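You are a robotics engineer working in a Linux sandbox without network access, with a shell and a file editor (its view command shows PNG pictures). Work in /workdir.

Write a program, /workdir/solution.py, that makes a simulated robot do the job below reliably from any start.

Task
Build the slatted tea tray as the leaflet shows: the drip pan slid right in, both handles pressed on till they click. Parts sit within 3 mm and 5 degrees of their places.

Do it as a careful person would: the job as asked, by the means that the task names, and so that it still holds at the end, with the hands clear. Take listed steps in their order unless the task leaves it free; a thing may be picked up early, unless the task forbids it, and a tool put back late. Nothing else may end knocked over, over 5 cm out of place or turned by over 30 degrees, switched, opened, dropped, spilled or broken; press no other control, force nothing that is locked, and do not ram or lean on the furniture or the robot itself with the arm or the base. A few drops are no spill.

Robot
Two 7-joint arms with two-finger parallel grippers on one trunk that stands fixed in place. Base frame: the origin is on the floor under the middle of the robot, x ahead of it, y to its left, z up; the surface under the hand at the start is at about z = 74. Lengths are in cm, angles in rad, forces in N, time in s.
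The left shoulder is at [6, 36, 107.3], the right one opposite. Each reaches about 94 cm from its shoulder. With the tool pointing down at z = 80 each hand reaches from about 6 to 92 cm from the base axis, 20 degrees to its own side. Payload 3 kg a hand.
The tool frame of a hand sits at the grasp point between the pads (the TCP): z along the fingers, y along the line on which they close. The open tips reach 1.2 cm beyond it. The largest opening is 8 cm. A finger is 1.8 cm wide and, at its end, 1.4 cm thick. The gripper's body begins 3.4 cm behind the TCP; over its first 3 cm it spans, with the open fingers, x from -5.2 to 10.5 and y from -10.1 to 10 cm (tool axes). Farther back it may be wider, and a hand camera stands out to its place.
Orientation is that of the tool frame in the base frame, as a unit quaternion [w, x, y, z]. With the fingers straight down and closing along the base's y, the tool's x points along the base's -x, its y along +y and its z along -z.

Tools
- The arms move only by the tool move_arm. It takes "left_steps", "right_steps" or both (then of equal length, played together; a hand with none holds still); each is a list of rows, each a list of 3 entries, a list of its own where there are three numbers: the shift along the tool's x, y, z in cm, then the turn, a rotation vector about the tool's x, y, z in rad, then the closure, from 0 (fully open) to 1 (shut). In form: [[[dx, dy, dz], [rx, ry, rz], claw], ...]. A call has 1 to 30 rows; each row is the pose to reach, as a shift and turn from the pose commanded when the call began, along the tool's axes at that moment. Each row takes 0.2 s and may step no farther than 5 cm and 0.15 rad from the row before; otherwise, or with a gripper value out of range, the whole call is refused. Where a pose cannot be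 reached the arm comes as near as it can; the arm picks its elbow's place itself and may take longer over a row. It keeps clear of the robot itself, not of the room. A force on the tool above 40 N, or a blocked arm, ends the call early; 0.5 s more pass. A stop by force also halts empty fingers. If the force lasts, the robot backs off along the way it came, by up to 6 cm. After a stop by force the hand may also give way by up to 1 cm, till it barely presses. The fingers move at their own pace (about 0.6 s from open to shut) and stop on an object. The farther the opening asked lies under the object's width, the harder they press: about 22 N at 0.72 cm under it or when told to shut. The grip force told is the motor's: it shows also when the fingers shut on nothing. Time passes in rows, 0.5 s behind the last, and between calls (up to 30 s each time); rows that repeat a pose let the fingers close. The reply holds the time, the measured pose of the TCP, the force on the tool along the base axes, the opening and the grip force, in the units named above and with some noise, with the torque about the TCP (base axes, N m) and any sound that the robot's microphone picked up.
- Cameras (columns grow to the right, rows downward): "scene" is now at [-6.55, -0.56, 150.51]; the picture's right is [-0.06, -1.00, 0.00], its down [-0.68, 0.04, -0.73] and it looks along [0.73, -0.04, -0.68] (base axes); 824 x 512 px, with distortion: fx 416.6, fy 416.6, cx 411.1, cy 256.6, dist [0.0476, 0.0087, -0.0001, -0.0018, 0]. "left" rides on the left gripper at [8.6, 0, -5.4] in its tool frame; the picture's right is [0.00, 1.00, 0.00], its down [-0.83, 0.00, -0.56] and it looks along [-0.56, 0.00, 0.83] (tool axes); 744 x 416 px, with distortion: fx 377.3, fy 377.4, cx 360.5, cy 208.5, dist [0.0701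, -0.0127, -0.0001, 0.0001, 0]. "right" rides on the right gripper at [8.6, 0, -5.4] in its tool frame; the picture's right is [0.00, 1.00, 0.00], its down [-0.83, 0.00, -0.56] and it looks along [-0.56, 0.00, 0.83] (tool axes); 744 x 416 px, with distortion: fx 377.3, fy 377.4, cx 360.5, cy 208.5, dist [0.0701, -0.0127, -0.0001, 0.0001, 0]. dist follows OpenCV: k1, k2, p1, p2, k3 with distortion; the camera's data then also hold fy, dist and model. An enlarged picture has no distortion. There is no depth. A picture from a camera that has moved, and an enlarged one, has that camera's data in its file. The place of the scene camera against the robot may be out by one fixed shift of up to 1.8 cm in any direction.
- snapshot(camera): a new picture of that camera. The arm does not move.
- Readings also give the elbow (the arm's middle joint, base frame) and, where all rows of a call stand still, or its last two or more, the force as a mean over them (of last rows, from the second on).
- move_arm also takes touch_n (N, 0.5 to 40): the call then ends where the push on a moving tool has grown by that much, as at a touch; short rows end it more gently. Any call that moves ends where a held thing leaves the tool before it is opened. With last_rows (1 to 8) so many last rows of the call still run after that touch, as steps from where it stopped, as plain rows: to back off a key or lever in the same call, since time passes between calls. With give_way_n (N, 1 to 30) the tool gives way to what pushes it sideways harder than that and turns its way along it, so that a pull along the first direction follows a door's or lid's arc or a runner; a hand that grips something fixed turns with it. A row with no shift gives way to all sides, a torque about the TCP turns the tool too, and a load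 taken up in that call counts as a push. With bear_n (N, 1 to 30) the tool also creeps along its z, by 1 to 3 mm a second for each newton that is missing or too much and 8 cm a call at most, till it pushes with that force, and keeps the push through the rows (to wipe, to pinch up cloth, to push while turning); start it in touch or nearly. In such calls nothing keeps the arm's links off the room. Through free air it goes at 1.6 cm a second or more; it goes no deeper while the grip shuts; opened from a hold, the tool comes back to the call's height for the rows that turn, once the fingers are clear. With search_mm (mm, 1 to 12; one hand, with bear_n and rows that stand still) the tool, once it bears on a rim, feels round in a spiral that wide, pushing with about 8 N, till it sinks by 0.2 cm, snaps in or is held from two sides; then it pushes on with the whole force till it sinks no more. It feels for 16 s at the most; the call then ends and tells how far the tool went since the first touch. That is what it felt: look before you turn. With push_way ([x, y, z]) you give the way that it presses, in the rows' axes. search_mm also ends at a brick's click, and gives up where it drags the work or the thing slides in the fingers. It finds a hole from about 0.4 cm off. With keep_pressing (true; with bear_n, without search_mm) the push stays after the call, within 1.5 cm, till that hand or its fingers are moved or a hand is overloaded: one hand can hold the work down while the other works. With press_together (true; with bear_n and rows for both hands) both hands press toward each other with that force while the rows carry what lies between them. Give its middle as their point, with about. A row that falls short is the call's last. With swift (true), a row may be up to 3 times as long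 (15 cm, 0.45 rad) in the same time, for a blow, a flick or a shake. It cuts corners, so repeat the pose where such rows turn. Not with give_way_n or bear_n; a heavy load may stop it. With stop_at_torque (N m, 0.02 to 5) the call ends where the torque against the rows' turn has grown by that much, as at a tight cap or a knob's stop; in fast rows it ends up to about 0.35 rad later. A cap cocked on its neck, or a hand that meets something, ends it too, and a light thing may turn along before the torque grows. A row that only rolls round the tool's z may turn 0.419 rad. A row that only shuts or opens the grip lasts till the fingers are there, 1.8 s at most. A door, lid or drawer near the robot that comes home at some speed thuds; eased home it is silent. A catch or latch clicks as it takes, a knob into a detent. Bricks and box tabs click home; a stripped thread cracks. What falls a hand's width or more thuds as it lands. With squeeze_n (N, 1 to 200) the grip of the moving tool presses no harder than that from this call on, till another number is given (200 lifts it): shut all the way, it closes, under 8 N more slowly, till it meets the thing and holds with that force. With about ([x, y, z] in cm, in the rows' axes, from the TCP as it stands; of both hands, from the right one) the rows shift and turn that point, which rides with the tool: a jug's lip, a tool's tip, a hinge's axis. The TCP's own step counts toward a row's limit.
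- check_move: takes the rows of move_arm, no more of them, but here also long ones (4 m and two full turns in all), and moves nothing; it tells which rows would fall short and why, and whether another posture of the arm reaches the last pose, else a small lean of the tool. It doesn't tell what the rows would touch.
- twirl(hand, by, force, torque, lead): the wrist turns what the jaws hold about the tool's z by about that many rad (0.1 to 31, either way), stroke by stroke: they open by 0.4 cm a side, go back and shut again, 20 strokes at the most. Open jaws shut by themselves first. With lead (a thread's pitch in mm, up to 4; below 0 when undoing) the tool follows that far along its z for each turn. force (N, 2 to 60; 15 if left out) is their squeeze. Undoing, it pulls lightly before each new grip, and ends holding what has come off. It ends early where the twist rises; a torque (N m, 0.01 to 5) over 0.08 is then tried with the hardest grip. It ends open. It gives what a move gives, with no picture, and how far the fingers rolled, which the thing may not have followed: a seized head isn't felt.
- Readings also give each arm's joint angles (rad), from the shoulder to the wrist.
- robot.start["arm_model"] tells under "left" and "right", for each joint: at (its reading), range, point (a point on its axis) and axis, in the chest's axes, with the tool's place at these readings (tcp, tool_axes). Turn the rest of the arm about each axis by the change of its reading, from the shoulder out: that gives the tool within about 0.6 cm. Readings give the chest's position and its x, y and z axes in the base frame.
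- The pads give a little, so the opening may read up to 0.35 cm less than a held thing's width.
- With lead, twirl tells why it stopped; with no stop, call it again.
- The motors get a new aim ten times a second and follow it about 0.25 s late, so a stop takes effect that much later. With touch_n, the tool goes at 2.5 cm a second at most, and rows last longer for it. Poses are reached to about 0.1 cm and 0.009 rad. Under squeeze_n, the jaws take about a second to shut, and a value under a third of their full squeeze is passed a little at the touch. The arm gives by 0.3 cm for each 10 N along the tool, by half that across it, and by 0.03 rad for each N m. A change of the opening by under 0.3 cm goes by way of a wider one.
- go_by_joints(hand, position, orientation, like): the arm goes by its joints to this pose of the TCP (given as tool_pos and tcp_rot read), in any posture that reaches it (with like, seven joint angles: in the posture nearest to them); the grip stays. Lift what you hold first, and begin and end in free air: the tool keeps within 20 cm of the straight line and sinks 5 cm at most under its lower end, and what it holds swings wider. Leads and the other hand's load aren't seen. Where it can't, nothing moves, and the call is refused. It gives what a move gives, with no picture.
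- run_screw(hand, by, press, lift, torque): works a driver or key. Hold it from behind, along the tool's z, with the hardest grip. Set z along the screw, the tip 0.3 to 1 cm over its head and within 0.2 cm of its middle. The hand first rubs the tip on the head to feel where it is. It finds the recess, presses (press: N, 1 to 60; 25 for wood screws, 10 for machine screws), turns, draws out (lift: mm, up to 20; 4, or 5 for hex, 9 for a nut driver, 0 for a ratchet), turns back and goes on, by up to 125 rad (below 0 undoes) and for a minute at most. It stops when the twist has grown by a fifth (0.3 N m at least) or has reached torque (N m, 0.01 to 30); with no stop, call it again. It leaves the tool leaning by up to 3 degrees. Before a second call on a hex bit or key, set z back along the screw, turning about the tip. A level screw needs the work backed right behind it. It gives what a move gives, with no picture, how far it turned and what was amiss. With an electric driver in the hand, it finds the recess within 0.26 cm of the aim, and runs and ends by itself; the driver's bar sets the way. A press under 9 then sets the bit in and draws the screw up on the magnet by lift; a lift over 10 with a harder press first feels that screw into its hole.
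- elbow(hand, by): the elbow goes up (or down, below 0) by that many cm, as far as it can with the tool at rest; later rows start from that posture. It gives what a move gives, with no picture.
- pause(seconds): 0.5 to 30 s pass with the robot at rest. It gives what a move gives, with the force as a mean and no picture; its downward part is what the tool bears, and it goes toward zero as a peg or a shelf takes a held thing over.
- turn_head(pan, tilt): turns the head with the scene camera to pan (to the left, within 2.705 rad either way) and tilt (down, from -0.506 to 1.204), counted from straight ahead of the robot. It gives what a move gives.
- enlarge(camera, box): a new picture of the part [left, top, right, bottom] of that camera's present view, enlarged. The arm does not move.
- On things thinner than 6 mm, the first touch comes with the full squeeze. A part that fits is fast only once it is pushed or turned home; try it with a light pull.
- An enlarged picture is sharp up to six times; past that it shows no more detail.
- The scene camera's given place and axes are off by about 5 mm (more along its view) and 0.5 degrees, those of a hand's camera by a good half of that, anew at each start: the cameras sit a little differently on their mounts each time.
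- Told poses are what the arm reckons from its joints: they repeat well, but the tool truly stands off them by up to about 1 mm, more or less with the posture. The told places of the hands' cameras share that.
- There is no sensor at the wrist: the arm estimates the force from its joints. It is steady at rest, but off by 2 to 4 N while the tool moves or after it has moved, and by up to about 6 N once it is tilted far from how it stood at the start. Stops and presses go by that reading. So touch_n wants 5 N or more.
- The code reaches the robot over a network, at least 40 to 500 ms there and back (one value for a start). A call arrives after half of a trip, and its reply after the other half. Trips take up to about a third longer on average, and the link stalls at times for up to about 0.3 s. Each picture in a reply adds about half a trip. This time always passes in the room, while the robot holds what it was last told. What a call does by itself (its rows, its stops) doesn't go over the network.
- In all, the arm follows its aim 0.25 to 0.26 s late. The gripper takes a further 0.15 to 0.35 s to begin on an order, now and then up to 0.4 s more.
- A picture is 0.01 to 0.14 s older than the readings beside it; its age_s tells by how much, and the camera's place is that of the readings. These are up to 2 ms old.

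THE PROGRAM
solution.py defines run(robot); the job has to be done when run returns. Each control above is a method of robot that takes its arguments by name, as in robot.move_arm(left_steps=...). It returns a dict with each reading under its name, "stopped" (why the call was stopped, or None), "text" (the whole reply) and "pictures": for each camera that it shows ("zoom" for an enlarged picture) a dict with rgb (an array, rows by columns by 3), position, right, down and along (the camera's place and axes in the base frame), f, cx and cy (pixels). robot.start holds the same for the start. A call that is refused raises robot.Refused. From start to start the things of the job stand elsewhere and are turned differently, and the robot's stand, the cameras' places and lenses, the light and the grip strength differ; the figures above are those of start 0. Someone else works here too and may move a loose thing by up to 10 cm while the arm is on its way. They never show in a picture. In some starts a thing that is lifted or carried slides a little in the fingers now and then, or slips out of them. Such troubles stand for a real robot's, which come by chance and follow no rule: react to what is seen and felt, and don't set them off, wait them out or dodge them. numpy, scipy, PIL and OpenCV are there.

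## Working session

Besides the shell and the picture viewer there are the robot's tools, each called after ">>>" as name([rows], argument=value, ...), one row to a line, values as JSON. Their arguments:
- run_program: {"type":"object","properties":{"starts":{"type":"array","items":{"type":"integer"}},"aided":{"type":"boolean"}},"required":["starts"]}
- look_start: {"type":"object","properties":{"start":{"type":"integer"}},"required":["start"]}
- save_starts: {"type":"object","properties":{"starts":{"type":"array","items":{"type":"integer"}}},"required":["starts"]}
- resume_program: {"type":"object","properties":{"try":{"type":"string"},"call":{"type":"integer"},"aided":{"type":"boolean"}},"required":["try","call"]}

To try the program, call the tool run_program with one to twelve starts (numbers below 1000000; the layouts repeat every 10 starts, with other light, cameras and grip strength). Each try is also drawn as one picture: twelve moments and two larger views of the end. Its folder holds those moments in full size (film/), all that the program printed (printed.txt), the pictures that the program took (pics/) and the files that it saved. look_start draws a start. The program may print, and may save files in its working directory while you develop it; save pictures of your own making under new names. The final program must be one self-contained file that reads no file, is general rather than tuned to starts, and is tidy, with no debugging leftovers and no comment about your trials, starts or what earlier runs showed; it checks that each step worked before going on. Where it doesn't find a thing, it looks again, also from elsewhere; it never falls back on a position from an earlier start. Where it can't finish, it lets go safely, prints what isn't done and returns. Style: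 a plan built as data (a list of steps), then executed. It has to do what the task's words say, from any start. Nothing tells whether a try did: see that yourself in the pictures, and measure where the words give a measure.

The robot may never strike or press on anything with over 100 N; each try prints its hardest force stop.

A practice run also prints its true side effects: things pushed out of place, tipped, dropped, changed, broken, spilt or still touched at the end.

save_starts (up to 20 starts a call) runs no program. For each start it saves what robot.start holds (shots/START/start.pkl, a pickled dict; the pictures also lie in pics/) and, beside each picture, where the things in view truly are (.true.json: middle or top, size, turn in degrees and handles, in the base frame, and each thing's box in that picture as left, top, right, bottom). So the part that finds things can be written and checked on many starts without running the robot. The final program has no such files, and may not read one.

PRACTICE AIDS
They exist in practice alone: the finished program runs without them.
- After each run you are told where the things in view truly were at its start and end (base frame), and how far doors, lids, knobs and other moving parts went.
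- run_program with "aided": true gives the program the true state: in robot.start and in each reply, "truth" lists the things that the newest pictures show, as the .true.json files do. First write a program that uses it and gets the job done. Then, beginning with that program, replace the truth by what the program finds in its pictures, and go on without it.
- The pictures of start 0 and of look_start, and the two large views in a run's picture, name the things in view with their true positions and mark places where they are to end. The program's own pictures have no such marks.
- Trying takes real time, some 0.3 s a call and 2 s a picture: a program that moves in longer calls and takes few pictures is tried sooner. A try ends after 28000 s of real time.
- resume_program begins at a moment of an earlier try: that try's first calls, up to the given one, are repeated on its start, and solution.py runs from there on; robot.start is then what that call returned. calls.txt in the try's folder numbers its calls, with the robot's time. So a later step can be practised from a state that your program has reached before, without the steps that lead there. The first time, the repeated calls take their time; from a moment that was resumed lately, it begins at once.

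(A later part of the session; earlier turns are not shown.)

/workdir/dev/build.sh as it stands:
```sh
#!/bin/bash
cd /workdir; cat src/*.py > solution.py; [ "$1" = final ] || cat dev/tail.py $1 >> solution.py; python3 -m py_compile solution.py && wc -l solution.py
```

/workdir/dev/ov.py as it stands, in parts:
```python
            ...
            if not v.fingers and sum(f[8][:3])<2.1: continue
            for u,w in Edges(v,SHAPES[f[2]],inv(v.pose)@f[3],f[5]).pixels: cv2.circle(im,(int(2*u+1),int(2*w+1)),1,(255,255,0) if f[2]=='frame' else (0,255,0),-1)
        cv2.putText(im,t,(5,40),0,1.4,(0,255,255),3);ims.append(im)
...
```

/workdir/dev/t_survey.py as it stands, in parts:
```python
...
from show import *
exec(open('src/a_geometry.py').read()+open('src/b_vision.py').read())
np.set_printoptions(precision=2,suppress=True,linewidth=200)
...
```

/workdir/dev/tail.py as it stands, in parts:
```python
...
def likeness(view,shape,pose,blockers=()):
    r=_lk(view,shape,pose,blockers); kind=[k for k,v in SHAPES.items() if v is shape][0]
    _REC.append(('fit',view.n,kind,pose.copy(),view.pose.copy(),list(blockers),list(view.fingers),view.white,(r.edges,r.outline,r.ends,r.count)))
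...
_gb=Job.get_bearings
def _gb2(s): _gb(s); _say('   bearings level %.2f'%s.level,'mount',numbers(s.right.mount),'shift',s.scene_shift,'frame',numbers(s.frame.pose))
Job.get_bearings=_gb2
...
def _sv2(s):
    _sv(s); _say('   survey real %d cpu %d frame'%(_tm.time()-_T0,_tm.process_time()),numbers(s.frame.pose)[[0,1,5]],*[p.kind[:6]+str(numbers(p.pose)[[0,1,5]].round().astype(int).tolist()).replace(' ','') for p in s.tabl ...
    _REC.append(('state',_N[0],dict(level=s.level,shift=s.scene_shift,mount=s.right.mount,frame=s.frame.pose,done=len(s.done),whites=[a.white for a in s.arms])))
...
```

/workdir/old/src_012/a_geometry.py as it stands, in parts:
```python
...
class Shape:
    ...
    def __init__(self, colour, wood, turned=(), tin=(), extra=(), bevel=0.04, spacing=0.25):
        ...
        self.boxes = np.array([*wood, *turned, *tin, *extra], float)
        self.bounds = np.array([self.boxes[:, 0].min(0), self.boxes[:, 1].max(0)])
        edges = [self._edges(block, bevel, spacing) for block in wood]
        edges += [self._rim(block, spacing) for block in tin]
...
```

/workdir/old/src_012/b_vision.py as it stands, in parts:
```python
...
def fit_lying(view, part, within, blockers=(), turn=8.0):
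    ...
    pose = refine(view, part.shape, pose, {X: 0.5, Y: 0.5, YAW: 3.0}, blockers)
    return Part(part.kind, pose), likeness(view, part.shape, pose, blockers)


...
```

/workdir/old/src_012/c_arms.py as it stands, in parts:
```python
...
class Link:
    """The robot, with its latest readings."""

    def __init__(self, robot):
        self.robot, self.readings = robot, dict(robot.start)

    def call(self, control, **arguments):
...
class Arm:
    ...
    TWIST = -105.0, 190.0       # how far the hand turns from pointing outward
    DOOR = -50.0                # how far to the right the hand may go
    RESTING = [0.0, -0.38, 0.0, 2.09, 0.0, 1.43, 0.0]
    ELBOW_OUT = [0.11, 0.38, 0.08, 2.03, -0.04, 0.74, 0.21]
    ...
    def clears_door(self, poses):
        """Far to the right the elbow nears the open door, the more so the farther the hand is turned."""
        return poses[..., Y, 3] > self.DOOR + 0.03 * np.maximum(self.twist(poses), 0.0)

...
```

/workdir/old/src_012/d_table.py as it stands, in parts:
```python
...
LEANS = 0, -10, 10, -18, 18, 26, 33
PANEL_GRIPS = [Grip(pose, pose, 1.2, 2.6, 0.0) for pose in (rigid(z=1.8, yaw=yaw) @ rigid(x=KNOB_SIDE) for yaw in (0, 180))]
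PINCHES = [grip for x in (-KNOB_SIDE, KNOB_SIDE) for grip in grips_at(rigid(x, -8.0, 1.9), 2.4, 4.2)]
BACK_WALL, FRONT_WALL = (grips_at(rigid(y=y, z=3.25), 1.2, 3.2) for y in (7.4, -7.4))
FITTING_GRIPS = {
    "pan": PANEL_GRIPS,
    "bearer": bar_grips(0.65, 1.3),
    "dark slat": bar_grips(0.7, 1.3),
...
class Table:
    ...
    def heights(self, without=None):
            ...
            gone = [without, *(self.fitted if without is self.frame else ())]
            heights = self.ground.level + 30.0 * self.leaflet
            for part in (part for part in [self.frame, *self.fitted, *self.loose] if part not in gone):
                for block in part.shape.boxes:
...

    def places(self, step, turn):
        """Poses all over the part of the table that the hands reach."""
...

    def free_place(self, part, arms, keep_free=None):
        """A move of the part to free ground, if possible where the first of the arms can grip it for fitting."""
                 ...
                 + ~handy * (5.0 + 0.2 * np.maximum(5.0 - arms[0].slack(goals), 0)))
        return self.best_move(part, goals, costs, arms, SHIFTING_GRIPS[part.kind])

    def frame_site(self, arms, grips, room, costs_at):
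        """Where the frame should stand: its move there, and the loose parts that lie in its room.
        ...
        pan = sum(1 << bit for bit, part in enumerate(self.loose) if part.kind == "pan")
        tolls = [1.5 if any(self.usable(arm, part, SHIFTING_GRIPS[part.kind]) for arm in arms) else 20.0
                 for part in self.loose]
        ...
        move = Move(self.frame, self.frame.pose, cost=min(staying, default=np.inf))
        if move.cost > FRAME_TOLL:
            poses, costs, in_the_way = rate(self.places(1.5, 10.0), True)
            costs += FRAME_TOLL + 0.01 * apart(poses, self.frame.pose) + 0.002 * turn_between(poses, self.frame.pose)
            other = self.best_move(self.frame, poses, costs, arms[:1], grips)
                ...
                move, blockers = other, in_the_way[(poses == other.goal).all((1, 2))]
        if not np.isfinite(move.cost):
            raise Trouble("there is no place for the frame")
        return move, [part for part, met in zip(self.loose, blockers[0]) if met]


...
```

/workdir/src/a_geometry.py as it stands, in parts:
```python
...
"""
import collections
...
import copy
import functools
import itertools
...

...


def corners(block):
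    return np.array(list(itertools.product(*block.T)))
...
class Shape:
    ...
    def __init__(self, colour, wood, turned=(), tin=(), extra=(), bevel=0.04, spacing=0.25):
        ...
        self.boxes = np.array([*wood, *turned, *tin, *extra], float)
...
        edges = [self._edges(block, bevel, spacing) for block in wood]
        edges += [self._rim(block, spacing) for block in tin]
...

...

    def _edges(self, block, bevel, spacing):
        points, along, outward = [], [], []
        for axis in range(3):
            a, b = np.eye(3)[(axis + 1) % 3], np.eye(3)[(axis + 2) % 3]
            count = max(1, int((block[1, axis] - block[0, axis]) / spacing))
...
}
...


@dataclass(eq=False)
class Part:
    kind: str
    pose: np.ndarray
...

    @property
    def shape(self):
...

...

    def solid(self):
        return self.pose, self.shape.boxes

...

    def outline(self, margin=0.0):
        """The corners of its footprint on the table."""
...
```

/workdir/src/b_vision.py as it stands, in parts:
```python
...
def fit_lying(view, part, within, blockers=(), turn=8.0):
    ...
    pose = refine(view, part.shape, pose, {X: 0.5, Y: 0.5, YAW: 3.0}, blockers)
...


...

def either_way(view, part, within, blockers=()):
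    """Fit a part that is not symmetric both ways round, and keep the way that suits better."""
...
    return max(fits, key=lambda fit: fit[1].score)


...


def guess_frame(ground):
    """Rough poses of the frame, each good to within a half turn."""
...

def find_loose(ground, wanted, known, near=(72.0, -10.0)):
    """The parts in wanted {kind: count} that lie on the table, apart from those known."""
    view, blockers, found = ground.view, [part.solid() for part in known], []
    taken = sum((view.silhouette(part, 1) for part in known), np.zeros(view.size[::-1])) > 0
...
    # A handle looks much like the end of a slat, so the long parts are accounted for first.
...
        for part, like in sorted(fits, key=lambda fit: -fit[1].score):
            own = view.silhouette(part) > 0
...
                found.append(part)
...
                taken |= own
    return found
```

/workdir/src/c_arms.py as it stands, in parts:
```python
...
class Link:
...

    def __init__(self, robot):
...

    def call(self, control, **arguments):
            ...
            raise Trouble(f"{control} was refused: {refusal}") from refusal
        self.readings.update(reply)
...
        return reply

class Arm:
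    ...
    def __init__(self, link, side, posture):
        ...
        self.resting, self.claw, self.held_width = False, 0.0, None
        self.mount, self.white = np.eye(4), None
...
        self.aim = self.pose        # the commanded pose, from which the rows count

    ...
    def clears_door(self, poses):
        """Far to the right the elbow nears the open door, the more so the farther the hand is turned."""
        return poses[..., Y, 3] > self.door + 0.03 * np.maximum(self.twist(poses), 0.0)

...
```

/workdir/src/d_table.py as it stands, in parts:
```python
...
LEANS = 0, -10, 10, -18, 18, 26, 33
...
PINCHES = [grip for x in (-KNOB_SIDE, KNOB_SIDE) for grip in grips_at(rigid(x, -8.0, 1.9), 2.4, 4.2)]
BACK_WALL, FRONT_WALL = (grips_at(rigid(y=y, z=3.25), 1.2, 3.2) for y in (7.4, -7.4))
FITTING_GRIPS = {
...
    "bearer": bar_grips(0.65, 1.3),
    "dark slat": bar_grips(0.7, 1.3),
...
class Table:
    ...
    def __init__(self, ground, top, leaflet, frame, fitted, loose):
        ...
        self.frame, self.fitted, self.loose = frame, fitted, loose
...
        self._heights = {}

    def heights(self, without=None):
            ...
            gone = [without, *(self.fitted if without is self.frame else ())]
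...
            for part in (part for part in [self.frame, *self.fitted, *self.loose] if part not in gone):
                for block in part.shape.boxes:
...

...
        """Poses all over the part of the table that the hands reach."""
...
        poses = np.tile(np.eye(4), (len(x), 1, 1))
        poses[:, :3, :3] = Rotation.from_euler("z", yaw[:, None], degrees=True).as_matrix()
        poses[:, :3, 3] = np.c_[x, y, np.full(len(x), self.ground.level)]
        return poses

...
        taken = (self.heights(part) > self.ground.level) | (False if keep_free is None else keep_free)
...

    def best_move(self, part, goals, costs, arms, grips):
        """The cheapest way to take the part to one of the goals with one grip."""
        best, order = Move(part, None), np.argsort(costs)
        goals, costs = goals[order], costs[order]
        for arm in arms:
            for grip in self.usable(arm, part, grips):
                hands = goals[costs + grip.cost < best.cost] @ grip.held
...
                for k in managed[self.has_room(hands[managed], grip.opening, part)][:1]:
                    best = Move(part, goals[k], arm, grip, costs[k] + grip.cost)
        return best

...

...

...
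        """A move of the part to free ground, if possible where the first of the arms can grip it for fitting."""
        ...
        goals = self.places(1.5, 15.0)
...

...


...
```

View /workdir/pics/a.png

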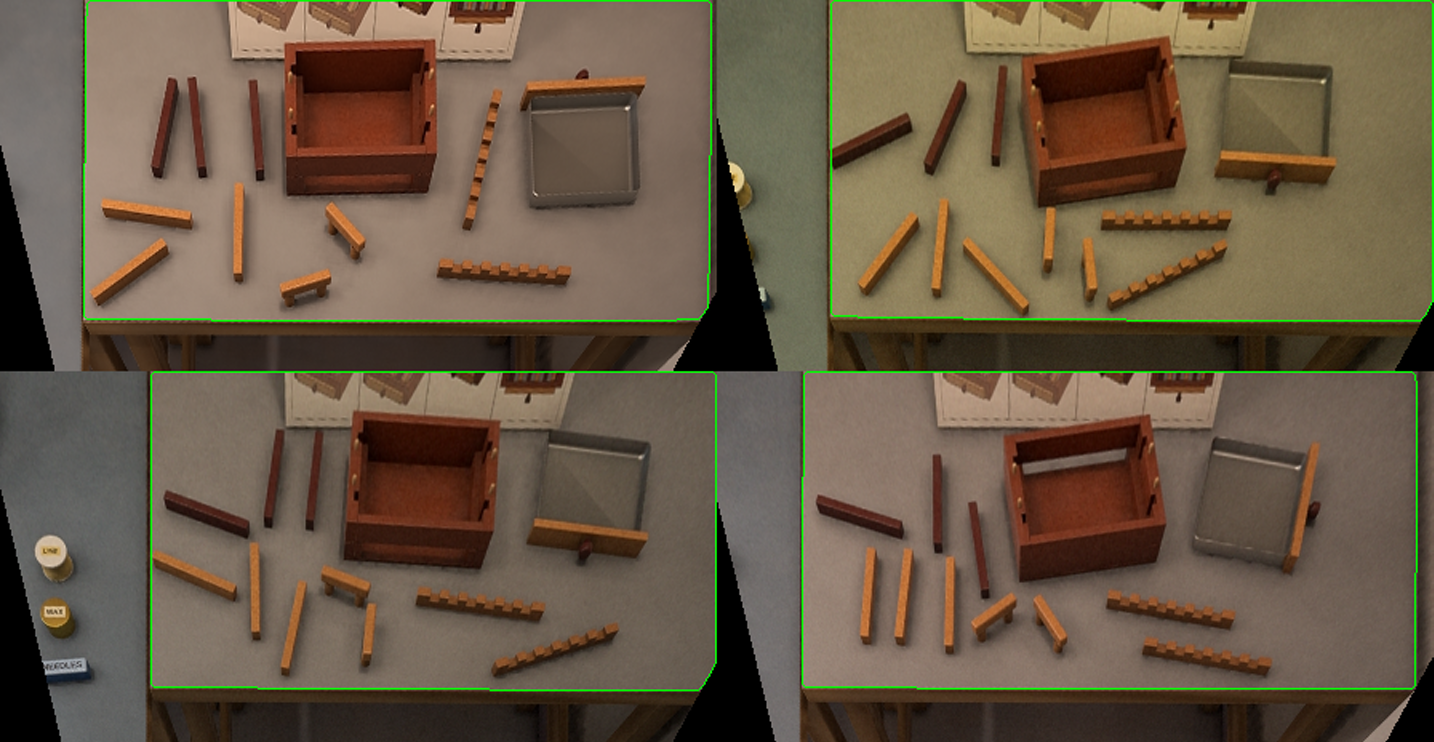

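```bash
cd /workdir && mkdir -p old && cp -r src old/src_012 && python3 - <<'E'
import sys; sys.path.insert(0,'/workdir/dev')
from sub import sub, between
A,B,C,D,J='src/a_geometry.py','src/b_vision.py','src/c_arms.py','src/d_table.py','src/e_job.py'
# ---- geometry
sub(A,'import collections\nimport functools','import collections\nimport contextlib\nimport copy\nimport functools')
sub(A,'''        self.bounds = np.array([self.boxes[:, 0].min(0), self.boxes[:, 1].max(0)])
''','''        self.bounds, self.body = around(self.boxes), around(self.boxes[:len(self.boxes) - len(extra)])
        self.upright = np.eye(4)
''')
sub(A,'''    def _edges(self, block, bevel, spacing):''','''    @functools.cache
    def rolled(self, roll):
        """The shape as it lies after a roll about its length; its upright tells where the part's own axes went."""
        low, high = np.sort(carry(rigid(roll=roll), self.bounds), axis=0)
        other, pose = copy.copy(self), rigid(0.0, -(low[Y] + high[Y]) / 2, -low[Z], roll)
        other.boxes, other.coloured, other.bounds, other.body = (
            np.sort(carry(pose, blocks), axis=-2) for blocks in (self.boxes, self.coloured, self.bounds, self.body))
        other.along, other.outward = self.along @ pose[:3, :3].T, self.outward @ pose[:3, :3].T
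        other.points, other.upright, other.period = carry(pose, self.points), pose, 360.0 if roll == 90 else 180.0
        return other

    def _edges(self, block, bevel, spacing):''')
sub(A,'''def corners(block):''','''def around(blocks):
    return np.array([blocks[:, 0].min(0), blocks[:, 1].max(0)])


def corners(block):''')
between(A,'''@dataclass(eq=False)
class Part:''','''    def solid(self):''','''ROLLS = {"frame": (), "pan": (), "bearer": (90, 180), "dark slat": (90,), "pale slat": (90,), "handle": (90, 180)}


@dataclass(eq=False)
class Part:
    kind: str
    pose: np.ndarray
    roll: int = 0       # 90 if it lies on its side, 180 if on its back

    @property
    def shape(self):
        return SHAPES[self.kind].rolled(self.roll) if self.roll else SHAPES[self.kind]

    def at(self, pose):
        return Part(self.kind, pose, self.roll)

''')
sub(A,'''}


ROLLS''','''}
ROLLS''')
sub(A,'''    def outline(self, margin=0.0):''','''    def overlaps(self, other):
        return cv2.intersectConvexConvex(self.outline(), other.outline())[0] > 0

    def outline(self, margin=0.0):''')
# ---- vision
sub(B,'''    return Part(part.kind, pose), likeness(view, part.shape, pose, blockers)
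''','''    return part.at(pose), likeness(view, part.shape, pose, blockers)
''')
between(B,'def either_way(','def guess_frame(','''def either_way(view, part, within, blockers=()):
    """Fit a part that is not symmetric both ways round, and keep the way that suits better."""
    fits = [fit_lying(view, part.at(part.pose @ rigid(yaw=yaw)), within, blockers) for yaw in (0, 180)]
    return max(fits, key=lambda fit: fit[1].score)


def any_side_up(view, part, blockers=()):
    """Fit a part on whichever of its faces it lies."""
    fits = [fit_lying(view, part, 1.0, blockers, turn=5.0)]
    if ROLLS[part.kind]:
        fits += [either_way(view, Part(part.kind, part.pose, roll), 2.0, blockers) for roll in (0, *ROLLS[part.kind])]
    return max(fits, key=lambda fit: fit[1].edges + fit[1].outline + 0.1 * (fit[0].roll == part.roll))


''')
s=open('/workdir/'+B).read(); i=s.index('def find_loose(')
open('/workdir/'+B,'w').write(s[:i]+'''def find_loose(ground, wanted, known, near=(72.0, -10.0)):
    """The parts in wanted {kind: count} that lie on the table, apart from those known."""
    view, blockers, found = ground.view, [part.solid() for part in known], []
    taken = sum((view.silhouette(part, 1) for part in known), np.zeros(view.size[::-1])) > 0
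    wanted, long = wanted.copy(), sorted(wanted.keys() - {"handle"})
    # A handle looks much like the end of a slat, so the long parts are accounted for first.
    for kinds, roll in itertools.product((long, ["handle"]), (0, 90, 180)):
        models = [Part(kind, None, roll) for kind in kinds if wanted[kind] and roll in (0, *ROLLS[kind])]
        fits = [(either_way if model.shape.period > 180 else fit_lying)(view, model.at(pose), 1.2, blockers)
                for model in models
                for pose in ground.matches(view.wood[model.shape.colour] * ~taken, model.shape,
                                           2 * wanted[model.kind] + 4, near)]
        for part, like in sorted(fits, key=lambda fit: -fit[1].score):
            own = view.silhouette(part) > 0
            clear = part.kind == "pan" or not any(part.overlaps(other) for other in known)
            if wanted[part.kind] and clear and like.score > 0.55 and taken[own].mean() < 0.4:
                found.append(part)
                wanted[part.kind] -= 1
                taken |= own
    return found
''')
# ---- arms
sub(C,'''    """The robot, with its latest readings."""

    def __init__(self, robot):
        self.robot, self.readings = robot, dict(robot.start)
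''','''    """The robot, with its latest readings and the count of snap fits that were heard to take and hold."""

    def __init__(self, robot):
        self.robot, self.readings, self.clicks = robot, dict(robot.start), 0
''')
sub(C,'''        self.readings.update(reply)
''','''        self.readings.update(reply)
        heard = str(reply.get("heard"))
        self.clicks += heard.count("snap") - heard.count("pop")
''')
sub(C,'''    DOOR = -50.0                # how far to the right the hand may go
''','')
sub(C,'''        self.mount, self.white = np.eye(4), None
''','''        self.mount, self.white = np.eye(4), None
        self.door = -50.0           # how far to the right the hand may go
''')
sub(C,'self.DOOR + 0.03','self.door + 0.03')
# ---- table
sub(D,'''PANEL_GRIPS = [Grip(pose, pose, 1.2, 2.6, 0.0) for pose in (rigid(z=1.8, yaw=yaw) @ rigid(x=KNOB_SIDE) for yaw in (0, 180))]
''','''PANEL_GRIPS = [grip for x in (-KNOB_SIDE, KNOB_SIDE) for grip in grips_at(rigid(x=x, z=0.6), 1.2, 2.6)]
''')
sub(D,'''    "pan": PANEL_GRIPS,
''','''    "pan": [grip for grip in PANEL_GRIPS if inv(grip.held)[X, 3] < 0],
''')
sub(D,'''@dataclass
class Move:''','''@functools.cache
def shifting_grips(kind, roll):
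    if not roll:
        return SHIFTING_GRIPS[kind]
    shape = SHAPES[kind].rolled(roll)
    if kind == "handle":
        near, far = shape.coloured[0, :, Y]
        return grips_at(rigid(y=(near + far) / 2, z=0.3), far - near, far - near + 0.9, pitches=(0, -18, 18))
    width = np.ptp(shape.bounds[:, Y])
    return [grip for x in (0.0, -2.8, 2.8, -5.5, 5.5)
            for grip in grips_at(rigid(x=x, z=0.5), width, width + 1.1, abs(x) / 10, LEANS)]


@dataclass
class Move:''')
sub(D,'''            heights = self.ground.level + 30.0 * self.leaflet
''','''            card = 2.5 * ndimage.distance_transform_edt(self.leaflet) * self.ground.STEP
            heights = self.ground.level + card - 40.0 * (self.ground.x < self.front - 0.7)
''')
sub(D,'''        self._heights = {}
''','''        self.front = np.median(ground.x[top.argmax(0), 0][top.any(0)])
        self._heights = {}
''')
between(D,'''    def places(self, step, turn):''','''    def free_place(self''','''    def places(self, step, turn, x=None):
        """Poses all over the part of the table that the hands reach."""
        x, y, yaw = np.mgrid[x or slice(55, 86, step), -52:30:step, 0:360:turn].reshape(3, -1)
        poses = np.tile(np.eye(4), (len(x), 1, 1))
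        poses[:, :3, :3] = Rotation.from_euler("z", yaw[:, None], degrees=True).as_matrix()
        poses[:, :3, 3] = np.c_[x, y, np.full(len(x), self.ground.level)]
        return poses

    def gaps(self, part, keep_free=None):
        """A map of how far the nearest other thing is."""
        taken = (self.heights(part) > self.ground.level) | (False if keep_free is None else keep_free)
        return ndimage.distance_transform_edt(~taken) * self.ground.STEP

    def best_move(self, part, goals, costs, arms, grips):
        """The cheapest way to take the part to one of the goals with one grip."""
        best, order = Move(part, None), np.argsort(costs)
        goals, costs = goals[order], costs[order]
        for arm in arms:
            for grip in self.usable(arm, part, grips):
                hands = goals[costs + grip.cost < best.cost] @ grip.held
                body = carry(hands, corners(hand_boxes(0.0)[-1]))
                managed = np.flatnonzero(arm.manages(hands, 1.2) & (self.clearance(body, part) > 0))[:300]
                for k in managed[self.has_room(hands[managed], grip.opening, part)][:1]:
                    best = Move(part, goals[k], arm, grip, costs[k] + grip.cost)
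        return best

    def quarter_turn(self, part, arm):
        """A move that rolls a tipped part back by a quarter turn. The hand ends level, so beyond the table's edge."""
        after = Part(part.kind, None, part.roll - 90).shape
        places = self.places(1.5, 15.0, slice(self.front + 2.0, self.front + 6.1, 0.5))
        gap = self.ground.under(self.gaps(part), carry(places, underside(after.bounds, 1.5))).min(1)
        goals = raised(places, 0.25) @ after.upright @ inv(part.shape.upright)
        facing = -(goals[:, :3, Z] * arm.outward(goals)).sum(1)
        costs = (0.6 * np.maximum(3.0 - gap, 0) - 0.4 * np.minimum(places[:, X, 3] - self.front, 4.0) - 2.0 * facing
                 + 0.03 * np.abs(places[:, Y, 3] + 10.0))
        fits = (gap > 1.0) & (facing > 0.4) & (np.abs(places[:, Y, 3] + 10.0) < 26.0)
        return self.best_move(part, goals[fits], costs[fits], [arm], shifting_grips(part.kind, part.roll))

    def hooks(self, part, arms):
        """Ways to draw the part inward: an arm, its pose with the fingertips behind the near edge, and the way."""
        low, high = part.shape.body
        for (yaw, pitch), share, arm in itertools.product(((0, 0), (0, -15), (180, 26), (180, 38), (180, 48)),
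                                                          (0.0, -0.35, 0.35), arms):
            start = (low + high)[:2] / 2 + (share * (high - low)[X], 0.0)
            spot = part.pose @ rigid(*start, max(0.45, high[Z] - 2.2) + np.sin(np.radians(abs(pitch))))
            way = np.r_[(66.0, 15.0 * arm.outer) - spot[:2, 3], 0.0]
            way /= np.linalg.norm(way)
            own = (way @ part.pose[:3, :3])[:2] + 1e-9
            edge = np.min((np.where(own > 0, high[:2], low[:2]) - start) / own)
            hand = rigid(*(spot[:3, 3] + (edge - 3.3) * way), pitch=pitch, yaw=arm.bearing(spot) + yaw) @ rigid(z=TIP)
            if arm.manages(hand, 0.3) and self.has_room(hand, 0.0, part):
                yield arm, hand, way

''')
sub(D,'''        taken = (self.heights(part) > self.ground.level) | (False if keep_free is None else keep_free)
        gaps = ndimage.distance_transform_edt(~taken) * self.ground.STEP
        inland = ndimage.distance_transform_edt(self.top) * self.ground.STEP
''','''        gaps, inland = self.gaps(part, keep_free), ndimage.distance_transform_edt(self.top) * self.ground.STEP
''')
sub(D,'''    def free_place(self, part, arms, keep_free=None):''','''    def free_place(self, part, arms, keep_free=None, grips=None):''')
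sub(D,'''arms, SHIFTING_GRIPS[part.kind])

''','''arms, grips or shifting_grips(part.kind, part.roll))

''')
sub(D,'''self.usable(arm, part, SHIFTING_GRIPS[part.kind]) for''','''self.usable(arm, part, shifting_grips(part.kind, part.roll)) for''')
sub(D,'''        if move.cost > FRAME_TOLL:
''','''        toll = FRAME_TOLL if len(self.fitted) < 2 else 30.0
        if move.cost > toll:
''')
sub(D,'costs += FRAME_TOLL + 0.01','costs += toll + 0.01')
sub(D,'''        if not np.isfinite(move.cost):
            raise Trouble("there is no place for the frame")
        return move, [part for part, met in zip(self.loose, blockers[0]) if met]
''','''        return move, [part for row in blockers[:1] for part, met in zip(self.loose, row) if met]
''')
E
grep -n "PANEL_GRIPS" src/*.py; python3 --version
```

```text
src/d_table.py:32:PANEL_GRIPS = [grip for x in (-KNOB_SIDE, KNOB_SIDE) for grip in grips_at(rigid(x=x, z=0.6), 1.2, 2.6)]
src/d_table.py:36:    "pan": [grip for grip in PANEL_GRIPS if inv(grip.held)[X, 3] < 0],
src/d_table.py:43:    "pan": PANEL_GRIPS + [grip for spot in (rigid(y=15.15), rigid(7.8, 6.0, yaw=90), rigid(-7.8, 6.0, yaw=90))
src/e_job.py:246:        grips = [grip for pan in pans for grip in self.table.usable(arm, pan, PANEL_GRIPS)] or PANEL_GRIPS
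Python 3.13.15
```

```bash
cd /workdir && python3 - <<'E'
import sys; sys.path.insert(0,'/workdir/dev')
from sub import sub, between
A,B,C,D,J='src/a_geometry.py','src/b_vision.py','src/c_arms.py','src/d_table.py','src/e_job.py'
sub(J,'ATTEMPTS = 3','ATTEMPTS = 7')
sub(J,'''        self.frame = self.table = self.top = self.leaflet = self.zoom = self.load = None
''','''        self.frame = self.table = self.top = self.leaflet = self.zoom = None
        self.load = self.tipped = self.doubted = None

    @property
    def pending(self):
        return [step for step in self.plan if step not in self.done]
''')
between(J,'''    def get_bearings(self):''','''        start = raised(frame.pose, self.level''','''    def look_at(self, arm, target, twist, distance):
        self.travel(arm, self.viewpoint(arm, target, twist, distance))
        return arm.look()

    def find_frame(self, ground):
        """The frame as the head camera shows it, or else as the hand cameras do from high up."""
        elsewhere = (Ground(self.look_at(arm, rigid(78.0, 18.0 * arm.outer, self.level), 0.0, 42.0), self.level)
                     for arm in self.arms)
        for ground in itertools.chain([ground], elsewhere):
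            fits = [either_way(ground.view, Part("frame", pose), 2.0) for pose in guess_frame(ground)]
            for frame, like in sorted(fits, key=lambda fit: -fit[1].score):
                if like.edges > 0.45:
                    return frame
        raise Trouble("the frame is not to be seen")

    def get_bearings(self):
        """Find the frame, and learn from it the table's height and how the cameras sit."""
        ground, arm = self.scene(), self.right
        rough = self.find_frame(ground)
        views = [self.look_at(arm, raised(rough.pose, 3.0), 0.0, 30.0)]
        frame, like = either_way(views[0], rough, 3.5)
        if like.score < 0.5:
            raise Trouble("the frame is no longer where it was")
        self.level = self.touch_frame(frame)
        across = wrap(2 * (arm.twist(frame.pose) + 90.0)) / 2
        views += [self.look_at(arm, raised(frame.pose, 3.0), twist, 25.0) for twist in (-80.0, across, 80.0, 160.0)]
        frame = slot_side([ground.view, *views], frame)
''')
between(J,'''        arm.mount, frame = rigid(*values[:6])''','''    def touch_frame(''','''        mount, frame = rigid(*values[:6]), Part("frame", placed(values))
        for view in views:
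            view.pose = view.told @ mount
        if min(likeness(view, frame.shape, frame.pose).edges for view in views) < 0.55:
            raise Trouble("the hand camera's views of the frame do not agree")
        self.frame, arm.mount = frame, mount
        ground = self.scene()
        rough, like = fit_lying(ground.view, frame, 2.5, turn=3.0)
        shifted = rigid(*(frame.pose - rough.pose)[:3, 3]) @ ground.view.pose
        if like.edges < 0.45 or apart(rough.pose, frame.pose) > 2.6:
            raise Trouble("the head camera and the hand camera do not agree")
        values = adjust([ground.view], frame.shape, lambda view, v: inv(rigid(*v) @ shifted) @ frame.pose,
                        [1.5, 1.0, 1.5], reaches=(5, 4, 3, 2, 2))
        self.scene_shift = values + (shifted - ground.view.told)[:3, 3]

''')
sub(J,'''        spot = max(spots, key=lambda pose: arm.slack(pose) - 0.1 * abs(arm.twist(pose)))
        return self.tap(spot) - TIP - WALL_TOP
''','''        spots += [frame.pose @ rigid(x, y, WALL_TOP + TIP, yaw=yaw) for x in (-9.9, 9.9) for y in (-6.6, 6.6)
                  for yaw in (90, 270)]
        spot = max(spots, key=lambda pose: min(arm.slack(pose), 4.0) - 0.01 * abs(arm.twist(pose)))
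        return self.tap(spot) - TIP - WALL_TOP if arm.manages(spot) else self.level
''')
between(J,'''    def survey(self):''','''    # -- picking up''','''    def survey(self):
        """See afresh where the frame and the loose parts lie."""
        ground = self.scene()
        try:
            self.locate_frame(ground.view, 1.5)
        except Trouble:
            pose = self.find_frame(ground).pose
            self.frame = Part("frame", pose @ rigid(yaw=180 * (turn_between(pose, self.frame.pose) > 90)))
            self.locate_frame(ground.view, 2.0)
        loose = find_loose(ground, collections.Counter(step.kind for step in self.pending), [self.frame, *self.fitted])
        if self.tipped:
            loose = [self.tipped if part.kind == self.tipped.kind and apart(part.pose, self.tipped.pose) < 2.5 else part
                     for part in loose]
        if self.top is None:
            self.top, self.leaflet = ground.top_and_leaflet([self.frame, *loose])
            self.right.door = self.left.door = ground.y[self.top].min() + DOOR_MARGIN
        self.table = Table(ground, self.top, self.leaflet, self.frame, self.fitted, loose)

    def missing(self):
        """The kinds of the parts that are neither fitted nor seen on the table."""
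        return collections.Counter(s.kind for s in self.pending) - collections.Counter(p.kind for p in self.table.loose)

''')
sub(J,'ATTEMPTS = 7','DOOR_MARGIN = 13.7      # how far the hands keep from the table\'s right end\nATTEMPTS = 7')
between(J,'''    def pick(self, arm, part, grip):''','''    def set_aside(self''','''    def pick(self, arm, part, grip):
        """Take the part after a last look at it."""
        arm.set_opening(grip.opening)
        self.travel(arm, arm.within_reach(raised(part.pose @ grip.taking, 7.5)))
        others = [other.solid() for other in [self.frame, *self.fitted] if part.kind != "frame"]
        seen, like = any_side_up(arm.look(), part, others)
        if like.edges + like.outline < 1.2:
            raise Trouble(f"the {part.kind} is no longer where it was")
        turn = turn_between(seen.pose, part.pose)
        if turn > 90 and seen.shape.period == 180:
            seen, turn = seen.at(seen.pose @ rigid(yaw=180)), 180 - turn
        if seen.roll != part.roll or turn > 90:
            self.tipped = seen
            raise Trouble(f"the {part.kind} lies on another face than it seemed to")
        self.grasp(arm, seen, grip)
        self.load = Move(part, seen.pose, arm, grip)

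    def grasp(self, arm, part, grip):
        goal = part.pose @ grip.taking
        arm.move(raised(goal, 2.6))
        arm.move(goal, pace=0.6, touch_n=10.0)
        self.load = self.tipped = None
        arm.shut_on(grip.width)

    def convey(self, arm, part, grip, goal):
        """Carry the held part to the goal, no higher than it takes to pass over what lies on the way."""
        start, end = arm.aim, goal @ grip.held
        rise = (end - start)[Z, 3]
        points = np.r_[hand_points(2.0), carry(inv(grip.held), underside(
            part.shape.bounds + [[-0.5, -0.5, 0], [0.5, 0.5, 0]], 0.9))]
        middle, routes = inv(grip.held) @ rigid(*part.shape.bounds.mean(0)), []
        for bow, pivot in itertools.product((0.0, 4.0, 8.0, 12.0), (middle, np.eye(4))):
            way = np.array([start, *arm.line(start, raised(end, -rise), 2.0, pivot, bow)])
            lifts = ndimage.maximum_filter1d(1.2 - self.table.clearance(carry(way, points), part), 3).clip(min(rise, 0))
            lifts[-1] = max(lifts[-1], rise)
            routes.append((lifts.max() + 0.4 * bow + 50.0 * (1 - arm.clears_door(way).mean()), way, lifts))
        _, way, lifts = min(routes, key=lambda route: route[0])
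        rows = np.arange(len(way))
        way = [raised(pose, lift) for pose, lift in zip(way, (lifts - 2.0 * np.abs(rows[:, None] - rows)).max(1))]
        arm.arrive(end, arm.play(arm.line(start, way[0], 1.2) + way[1:] + arm.line(way[-1], end, 1.2)))

    def put_down(self, move, drop=1.0):
        """Carry the held part to its place, lower it by drop, and draw the fingers off it."""
        arm, goal = move.arm, move.goal @ move.grip.held
        self.convey(arm, move.part, move.grip, raised(move.goal, drop))
        arm.feel(goal, pace=0.3, touch_n=10.0)
        arm.open(move.grip.opening)

    def shift(self, move):
        print(f"moving the {move.part.kind} with the {move.arm.side} hand")
        self.pick(move.arm, move.part, move.grip)
        self.put_down(move)
        if move.part.kind == "frame":
            self.frame = Part("frame", move.goal)
            self.recheck(self.done[:1])
        self.survey()

    def set_upright(self, move):
        print(f"rolling the {move.part.kind} back")
        arm = move.arm
        self.pick(arm, move.part, move.grip)
        self.put_down(move, 11.0)
        arm.move(arm.aim @ rigid(z=4.0), pace=1.0)
        arm.travel(arm.ready, arm.ready[Z, 3])
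        self.survey()

    def let_go(self):
        """Put back what is held, or else lower it where it is, and lift the hands clear."""
        for arm in self.arms:
            if arm.held_width and self.load:
                move, self.load = self.load, None
                with contextlib.suppress(Trouble):
                    self.put_down(move)
                if arm.held_width:
                    arm.feel(raised(arm.aim, self.level + 2.0 - arm.aim[Z, 3]), touch_n=8.0)
            if not arm.resting:
                arm.open(min(arm.width + 0.8, WIDEST))
                arm.feel(arm.aim @ rigid(z=4.0), pace=1.0)

    def rake(self, parts):
        """Draw a part that no grip can take inward, with the fingertips behind its near edge."""
        for part in parts:
            for arm, hook, way in self.table.hooks(part, self.arms):
                print(f"drawing the {part.kind} nearer with the {arm.side} hand")
                arm.set_opening(0.0)
                self.travel(arm, arm.within_reach(raised(hook, 4.0)))
                arm.feel(hook, pace=0.3, touch_n=6.0)
                arm.feel(rigid(*(7.5 * way)) @ arm.aim, pace=0.6, touch_n=15.0)
                arm.feel(rigid(*(-0.6 * way)) @ arm.aim @ rigid(z=2.5), pace=1.0)
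                return self.survey()
        raise Trouble(f"the {parts[0].kind} cannot be moved from where it lies")

''')
between(J,'''    def set_aside(self''','''    def sliding_costs(''','''    def set_aside(self, parts, keep_free=None):
        """Take whichever of the parts is easiest to move to free ground."""
        move = min((self.table.free_place(part, self.arms, keep_free) for part in parts), key=lambda move: move.cost)
        if move.grip:
            self.shift(move)
        else:
            self.rake(parts)

    def fetch(self, kind):
        """A part of this kind that lies upright and handy for the right hand, and the grips for it."""
        for _ in range(6):
            parts = sorted((part for part in self.table.loose if part.kind == kind),
                           key=lambda part: apart(part.pose, self.frame.pose))
            if not parts:
                raise Trouble(f"no {kind} is to be seen")
            for part in (part for part in parts if not part.roll):
                if grips := self.table.usable(self.right, part, FITTING_GRIPS[kind]):
                    return part, grips
            turns = [self.table.quarter_turn(part, self.right) for part in parts if part.roll]
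            if turns and (turn := min(turns, key=lambda move: move.cost)).grip:
                self.set_upright(turn)
            elif any(part.kind == "handle" and part.roll == 180 for part in parts):
                self.rake([part for part in parts if part.roll == 180])
            else:
                self.set_aside(parts)
        raise Trouble(f"no {kind} could be brought within reach")

    def stand_frame(self, room, costs_at):
        """Bring the frame to where the next work on it can be done, and clear its room."""
        for _ in range(8):
            grips = BACK_WALL + (PINCHES if self.done else FRONT_WALL)
            move, blockers = self.table.frame_site(self.arms, grips, room, costs_at)
            if blockers:
                outlines = (hull(carry(move.goal, corners(block))) for block in room)
                self.set_aside(blockers, np.any([self.table.ground.cells(o) for o in outlines], axis=0))
            elif move.grip:
                self.shift(move)
            elif np.isfinite(move.cost):
                return
            else:
                self.rake([self.frame])
        raise Trouble("the frame could not be brought to its place")

''')
sub(J,'''        grips = [grip for pan in pans for grip in self.table.usable(arm, pan, PANEL_GRIPS)] or PANEL_GRIPS
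''','''        grips = [grip for pan in pans for grip in self.table.usable(arm, pan, FITTING_GRIPS["pan"])] or PANEL_GRIPS
''')
sub(J,'''        if part.kind == "pan":
            return self.frame.pose @ seat, held
        view = arm.look()
''','''        if part.kind == "pan":
            pose, merit = fit_held(arm.look(), part.shape, arm.pose @ inv(held))
            print("moving: held pan", numbers(held @ inv(arm.pose) @ pose), merit)
            return self.frame.pose @ seat, held
        view = arm.look()
''')
sub(J,'''        self.table.loose.remove(part)
''','''        self.table.loose.remove(part)
''')
between(J,'''    def slide_in(self, step):''','''        def at(y, z):''','''    def slide_in(self, step):
        arm = self.right
        for pan in [part for part in self.table.loose if part.kind == "pan" and part.overlaps(self.frame)]:
            x, y, _, _, _, yaw = numbers(inv(self.frame.pose @ step.seat) @ pan.pose)
            if abs(x) < 1.0 and abs(yaw) < 10.0 and y > -4.0:
                return self.pinch_home()
            if abs(x) < 4.0 and abs(yaw) < 30.0 and y < 0.0:
                self.draw_out(pan, y + 17.5)
        self.fetch("pan")
        self.stand_frame([FRAME_ROOM, PAN_ROOM], self.sliding_costs)
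        self.view_slot(1.0)
        seat, held = self.bring(step, rigid(y=-16.0, z=1.5))
        self.load = None

''')
sub(J,'''    def view_slot(self, within):
        arm = self.right
        self.travel(arm, self.viewpoint(arm, self.frame.pose @ rigid(y=-4.0, z=3.0), 0.0, 24.0))
        self.locate_frame(arm.look(), within)
''','''    def draw_out(self, pan, way):
        """Pull a pan that has stuck in the slot straight back."""
        arm = self.right
        for grip in self.table.usable(arm, pan, PANEL_GRIPS)[:1]:
            self.pick(arm, pan, grip)
            self.load = None
            arm.feel(rigid(*(-way * pan.pose[:3, Y])) @ raised(arm.aim, 0.5), pace=0.6, touch_n=15.0)
            arm.open(grip.opening)
            self.survey()

    def view_slot(self, within):
        view = self.look_at(self.right, self.frame.pose @ rigid(y=-4.0, z=3.0), 0.0, 24.0)
        self.locate_frame(view, within)
        return view
''')
s=open('/workdir/'+J).read(); i=s.index('    def inspect(self, step):'); j=s.index('SLAT_LEVEL =')
s=s[:i]+'''    def sits(self, step):
        """Whether a picture, taken from the side, shows the step's part in its seat."""
        arm, seat = self.right, self.frame.pose @ step.seat
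        side = np.sign((self.frame.pose - seat)[:3, 3] @ seat[:3, Y]) * (-1 if step.kind == "pan" else 1)
        twist = 0.0 if arm.resting else arm.twist(arm.aim)
        if not arm.resting:
            arm.move(raised(arm.aim, 4.0))
        arm.set_opening(WIDEST)
        view = self.look_at(arm, seat @ rigid(y=7.0 * side, z=1.0), twist, 22.0)
        self.locate_frame(view, 1.0, [(seat, SHAPES[step.kind].boxes)])
        off, like = self.offset(view, step)
        print("moving:", step.name, off.round(2), round(float(like.edges), 2))
        return like.edges > 0.62 and np.abs(off[:ROLL]).max() < 0.27 and np.abs(off[ROLL:]).max() < 2.5

    def recheck(self, steps):
        for step in steps:
            if not self.sits(step):
                self.done.remove(step)
                raise Trouble(f"the {step.name} has come out of its place")

    def tick_off(self, step):
        self.done.append(step)
        self.table = Table(self.table.ground, self.top, self.leaflet, self.frame, self.fitted, self.table.loose)

    def retrieve(self, kind):
        if kind == "pan":
            view = self.view_slot(2.0)
            fits = [fit_lying(view, Part(kind, self.frame.pose @ rigid(y=-out) @ PAN_SEAT), 1.6, [self.frame.solid()])
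                    for out in (0.0, 3.0, 6.0, 9.0)]
            pan, like = max(fits, key=lambda fit: fit[1].score)
            if like.score > 0.6:
                self.table.loose.append(pan)

    def take_stock(self, step):
        """With the hands free, see where everything lies, and go after the parts that are missing."""
        self.let_go()
        if self.scene_shift is None:
            self.get_bearings()
        self.survey()
        if step.kind in self.missing() and self.sits(step):
            self.tick_off(step)
        for kind in self.missing():
            self.retrieve(kind)

    def execute(self):
        """Work through the plan. After a trouble, take stock and go on with the first step that is not done."""
        troubles, afresh = collections.Counter(), True
        while self.pending and troubles[step := self.pending[0]] < ATTEMPTS:
            try:
                if afresh:
                    self.take_stock(step)
                if step in self.pending:
                    step.method(self, step)
                    if not self.sits(step):
                        raise Trouble("it does not sit in its place")
                    self.tick_off(step)
                afresh = False
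            except Trouble as trouble:
                print(f"{step.name}: {trouble}")
                troubles[step] += 1
                afresh = True

    def finish(self):
        """Leave the hands clear, and tell what is not done."""
        with contextlib.suppress(Trouble):
            if any(arm.held_width for arm in self.arms):
                self.let_go()
            for arm in self.arms:
                arm.rest(self.level + TRAVEL_HEIGHT)
        print("Not done: " + ", ".join(step.name for step in self.pending) if self.pending else "The tray is built.")


'''+s[j:]
i=s.index('def run(robot):')
s=s[:i]+'''def run(robot):
    job = Job(robot, PLAN)
    try:
        job.execute()
    finally:
        job.finish()
'''
open('/workdir/'+J,'w').write(s)
sub(J,'self.level, self.scene_shift = 74.0, np.zeros(3)','self.level, self.scene_shift = 74.0, None')
sub(J,'View(picture, shift=self.scene_shift)','View(picture, shift=self.scene_shift or (0.0, 0.0, 0.0))')
sub(J,'self.scene_shift = values + (shifted - ground.view.told)[:3, 3]','self.scene_shift = tuple(values + (shifted - ground.view.told)[:3, 3])')
# dev tail
sub('dev/tail.py',"kind=[k for k,v in SHAPES.items() if v is shape][0]","kind=[k if not r else (k,r) for k,v in SHAPES.items() for r in (0,*ROLLS[k]) if Part(k,None,r).shape is shape][0]")
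sub('dev/tail.py',"p.kind[:6]+str(","p.kind[:6]+(str(p.roll) if p.roll else '')+str(")
sub('dev/tail.py',"'shift',s.scene_shift,","'shift',np.array(s.scene_shift),")
sub('dev/ov.py',"Edges(v,SHAPES[f[2]],","Edges(v,SHAPES[f[2]] if isinstance(f[2],str) else SHAPES[f[2][0]].rolled(f[2][1]),")
E
cat >> dev/tail.py <<'E'
_as=any_side_up
def any_side_up(v,part,b=()):
    _Q[0]=1; n=len(_REC); r=_as(v,part,b); _Q[0]=0
    sc={}
    for f in _REC[n:]: sc[f[2]]=max(sc.get(f[2],0),float(f[8][0]+f[8][1]))
    likeness(v,r[0].shape,r[0].pose,b); _say('   sides',{k if isinstance(k,str) else k[1]:round(x,2) for k,x in sc.items()}); return r
E
dev/build.sh
```

```text
1589 solution.py
```

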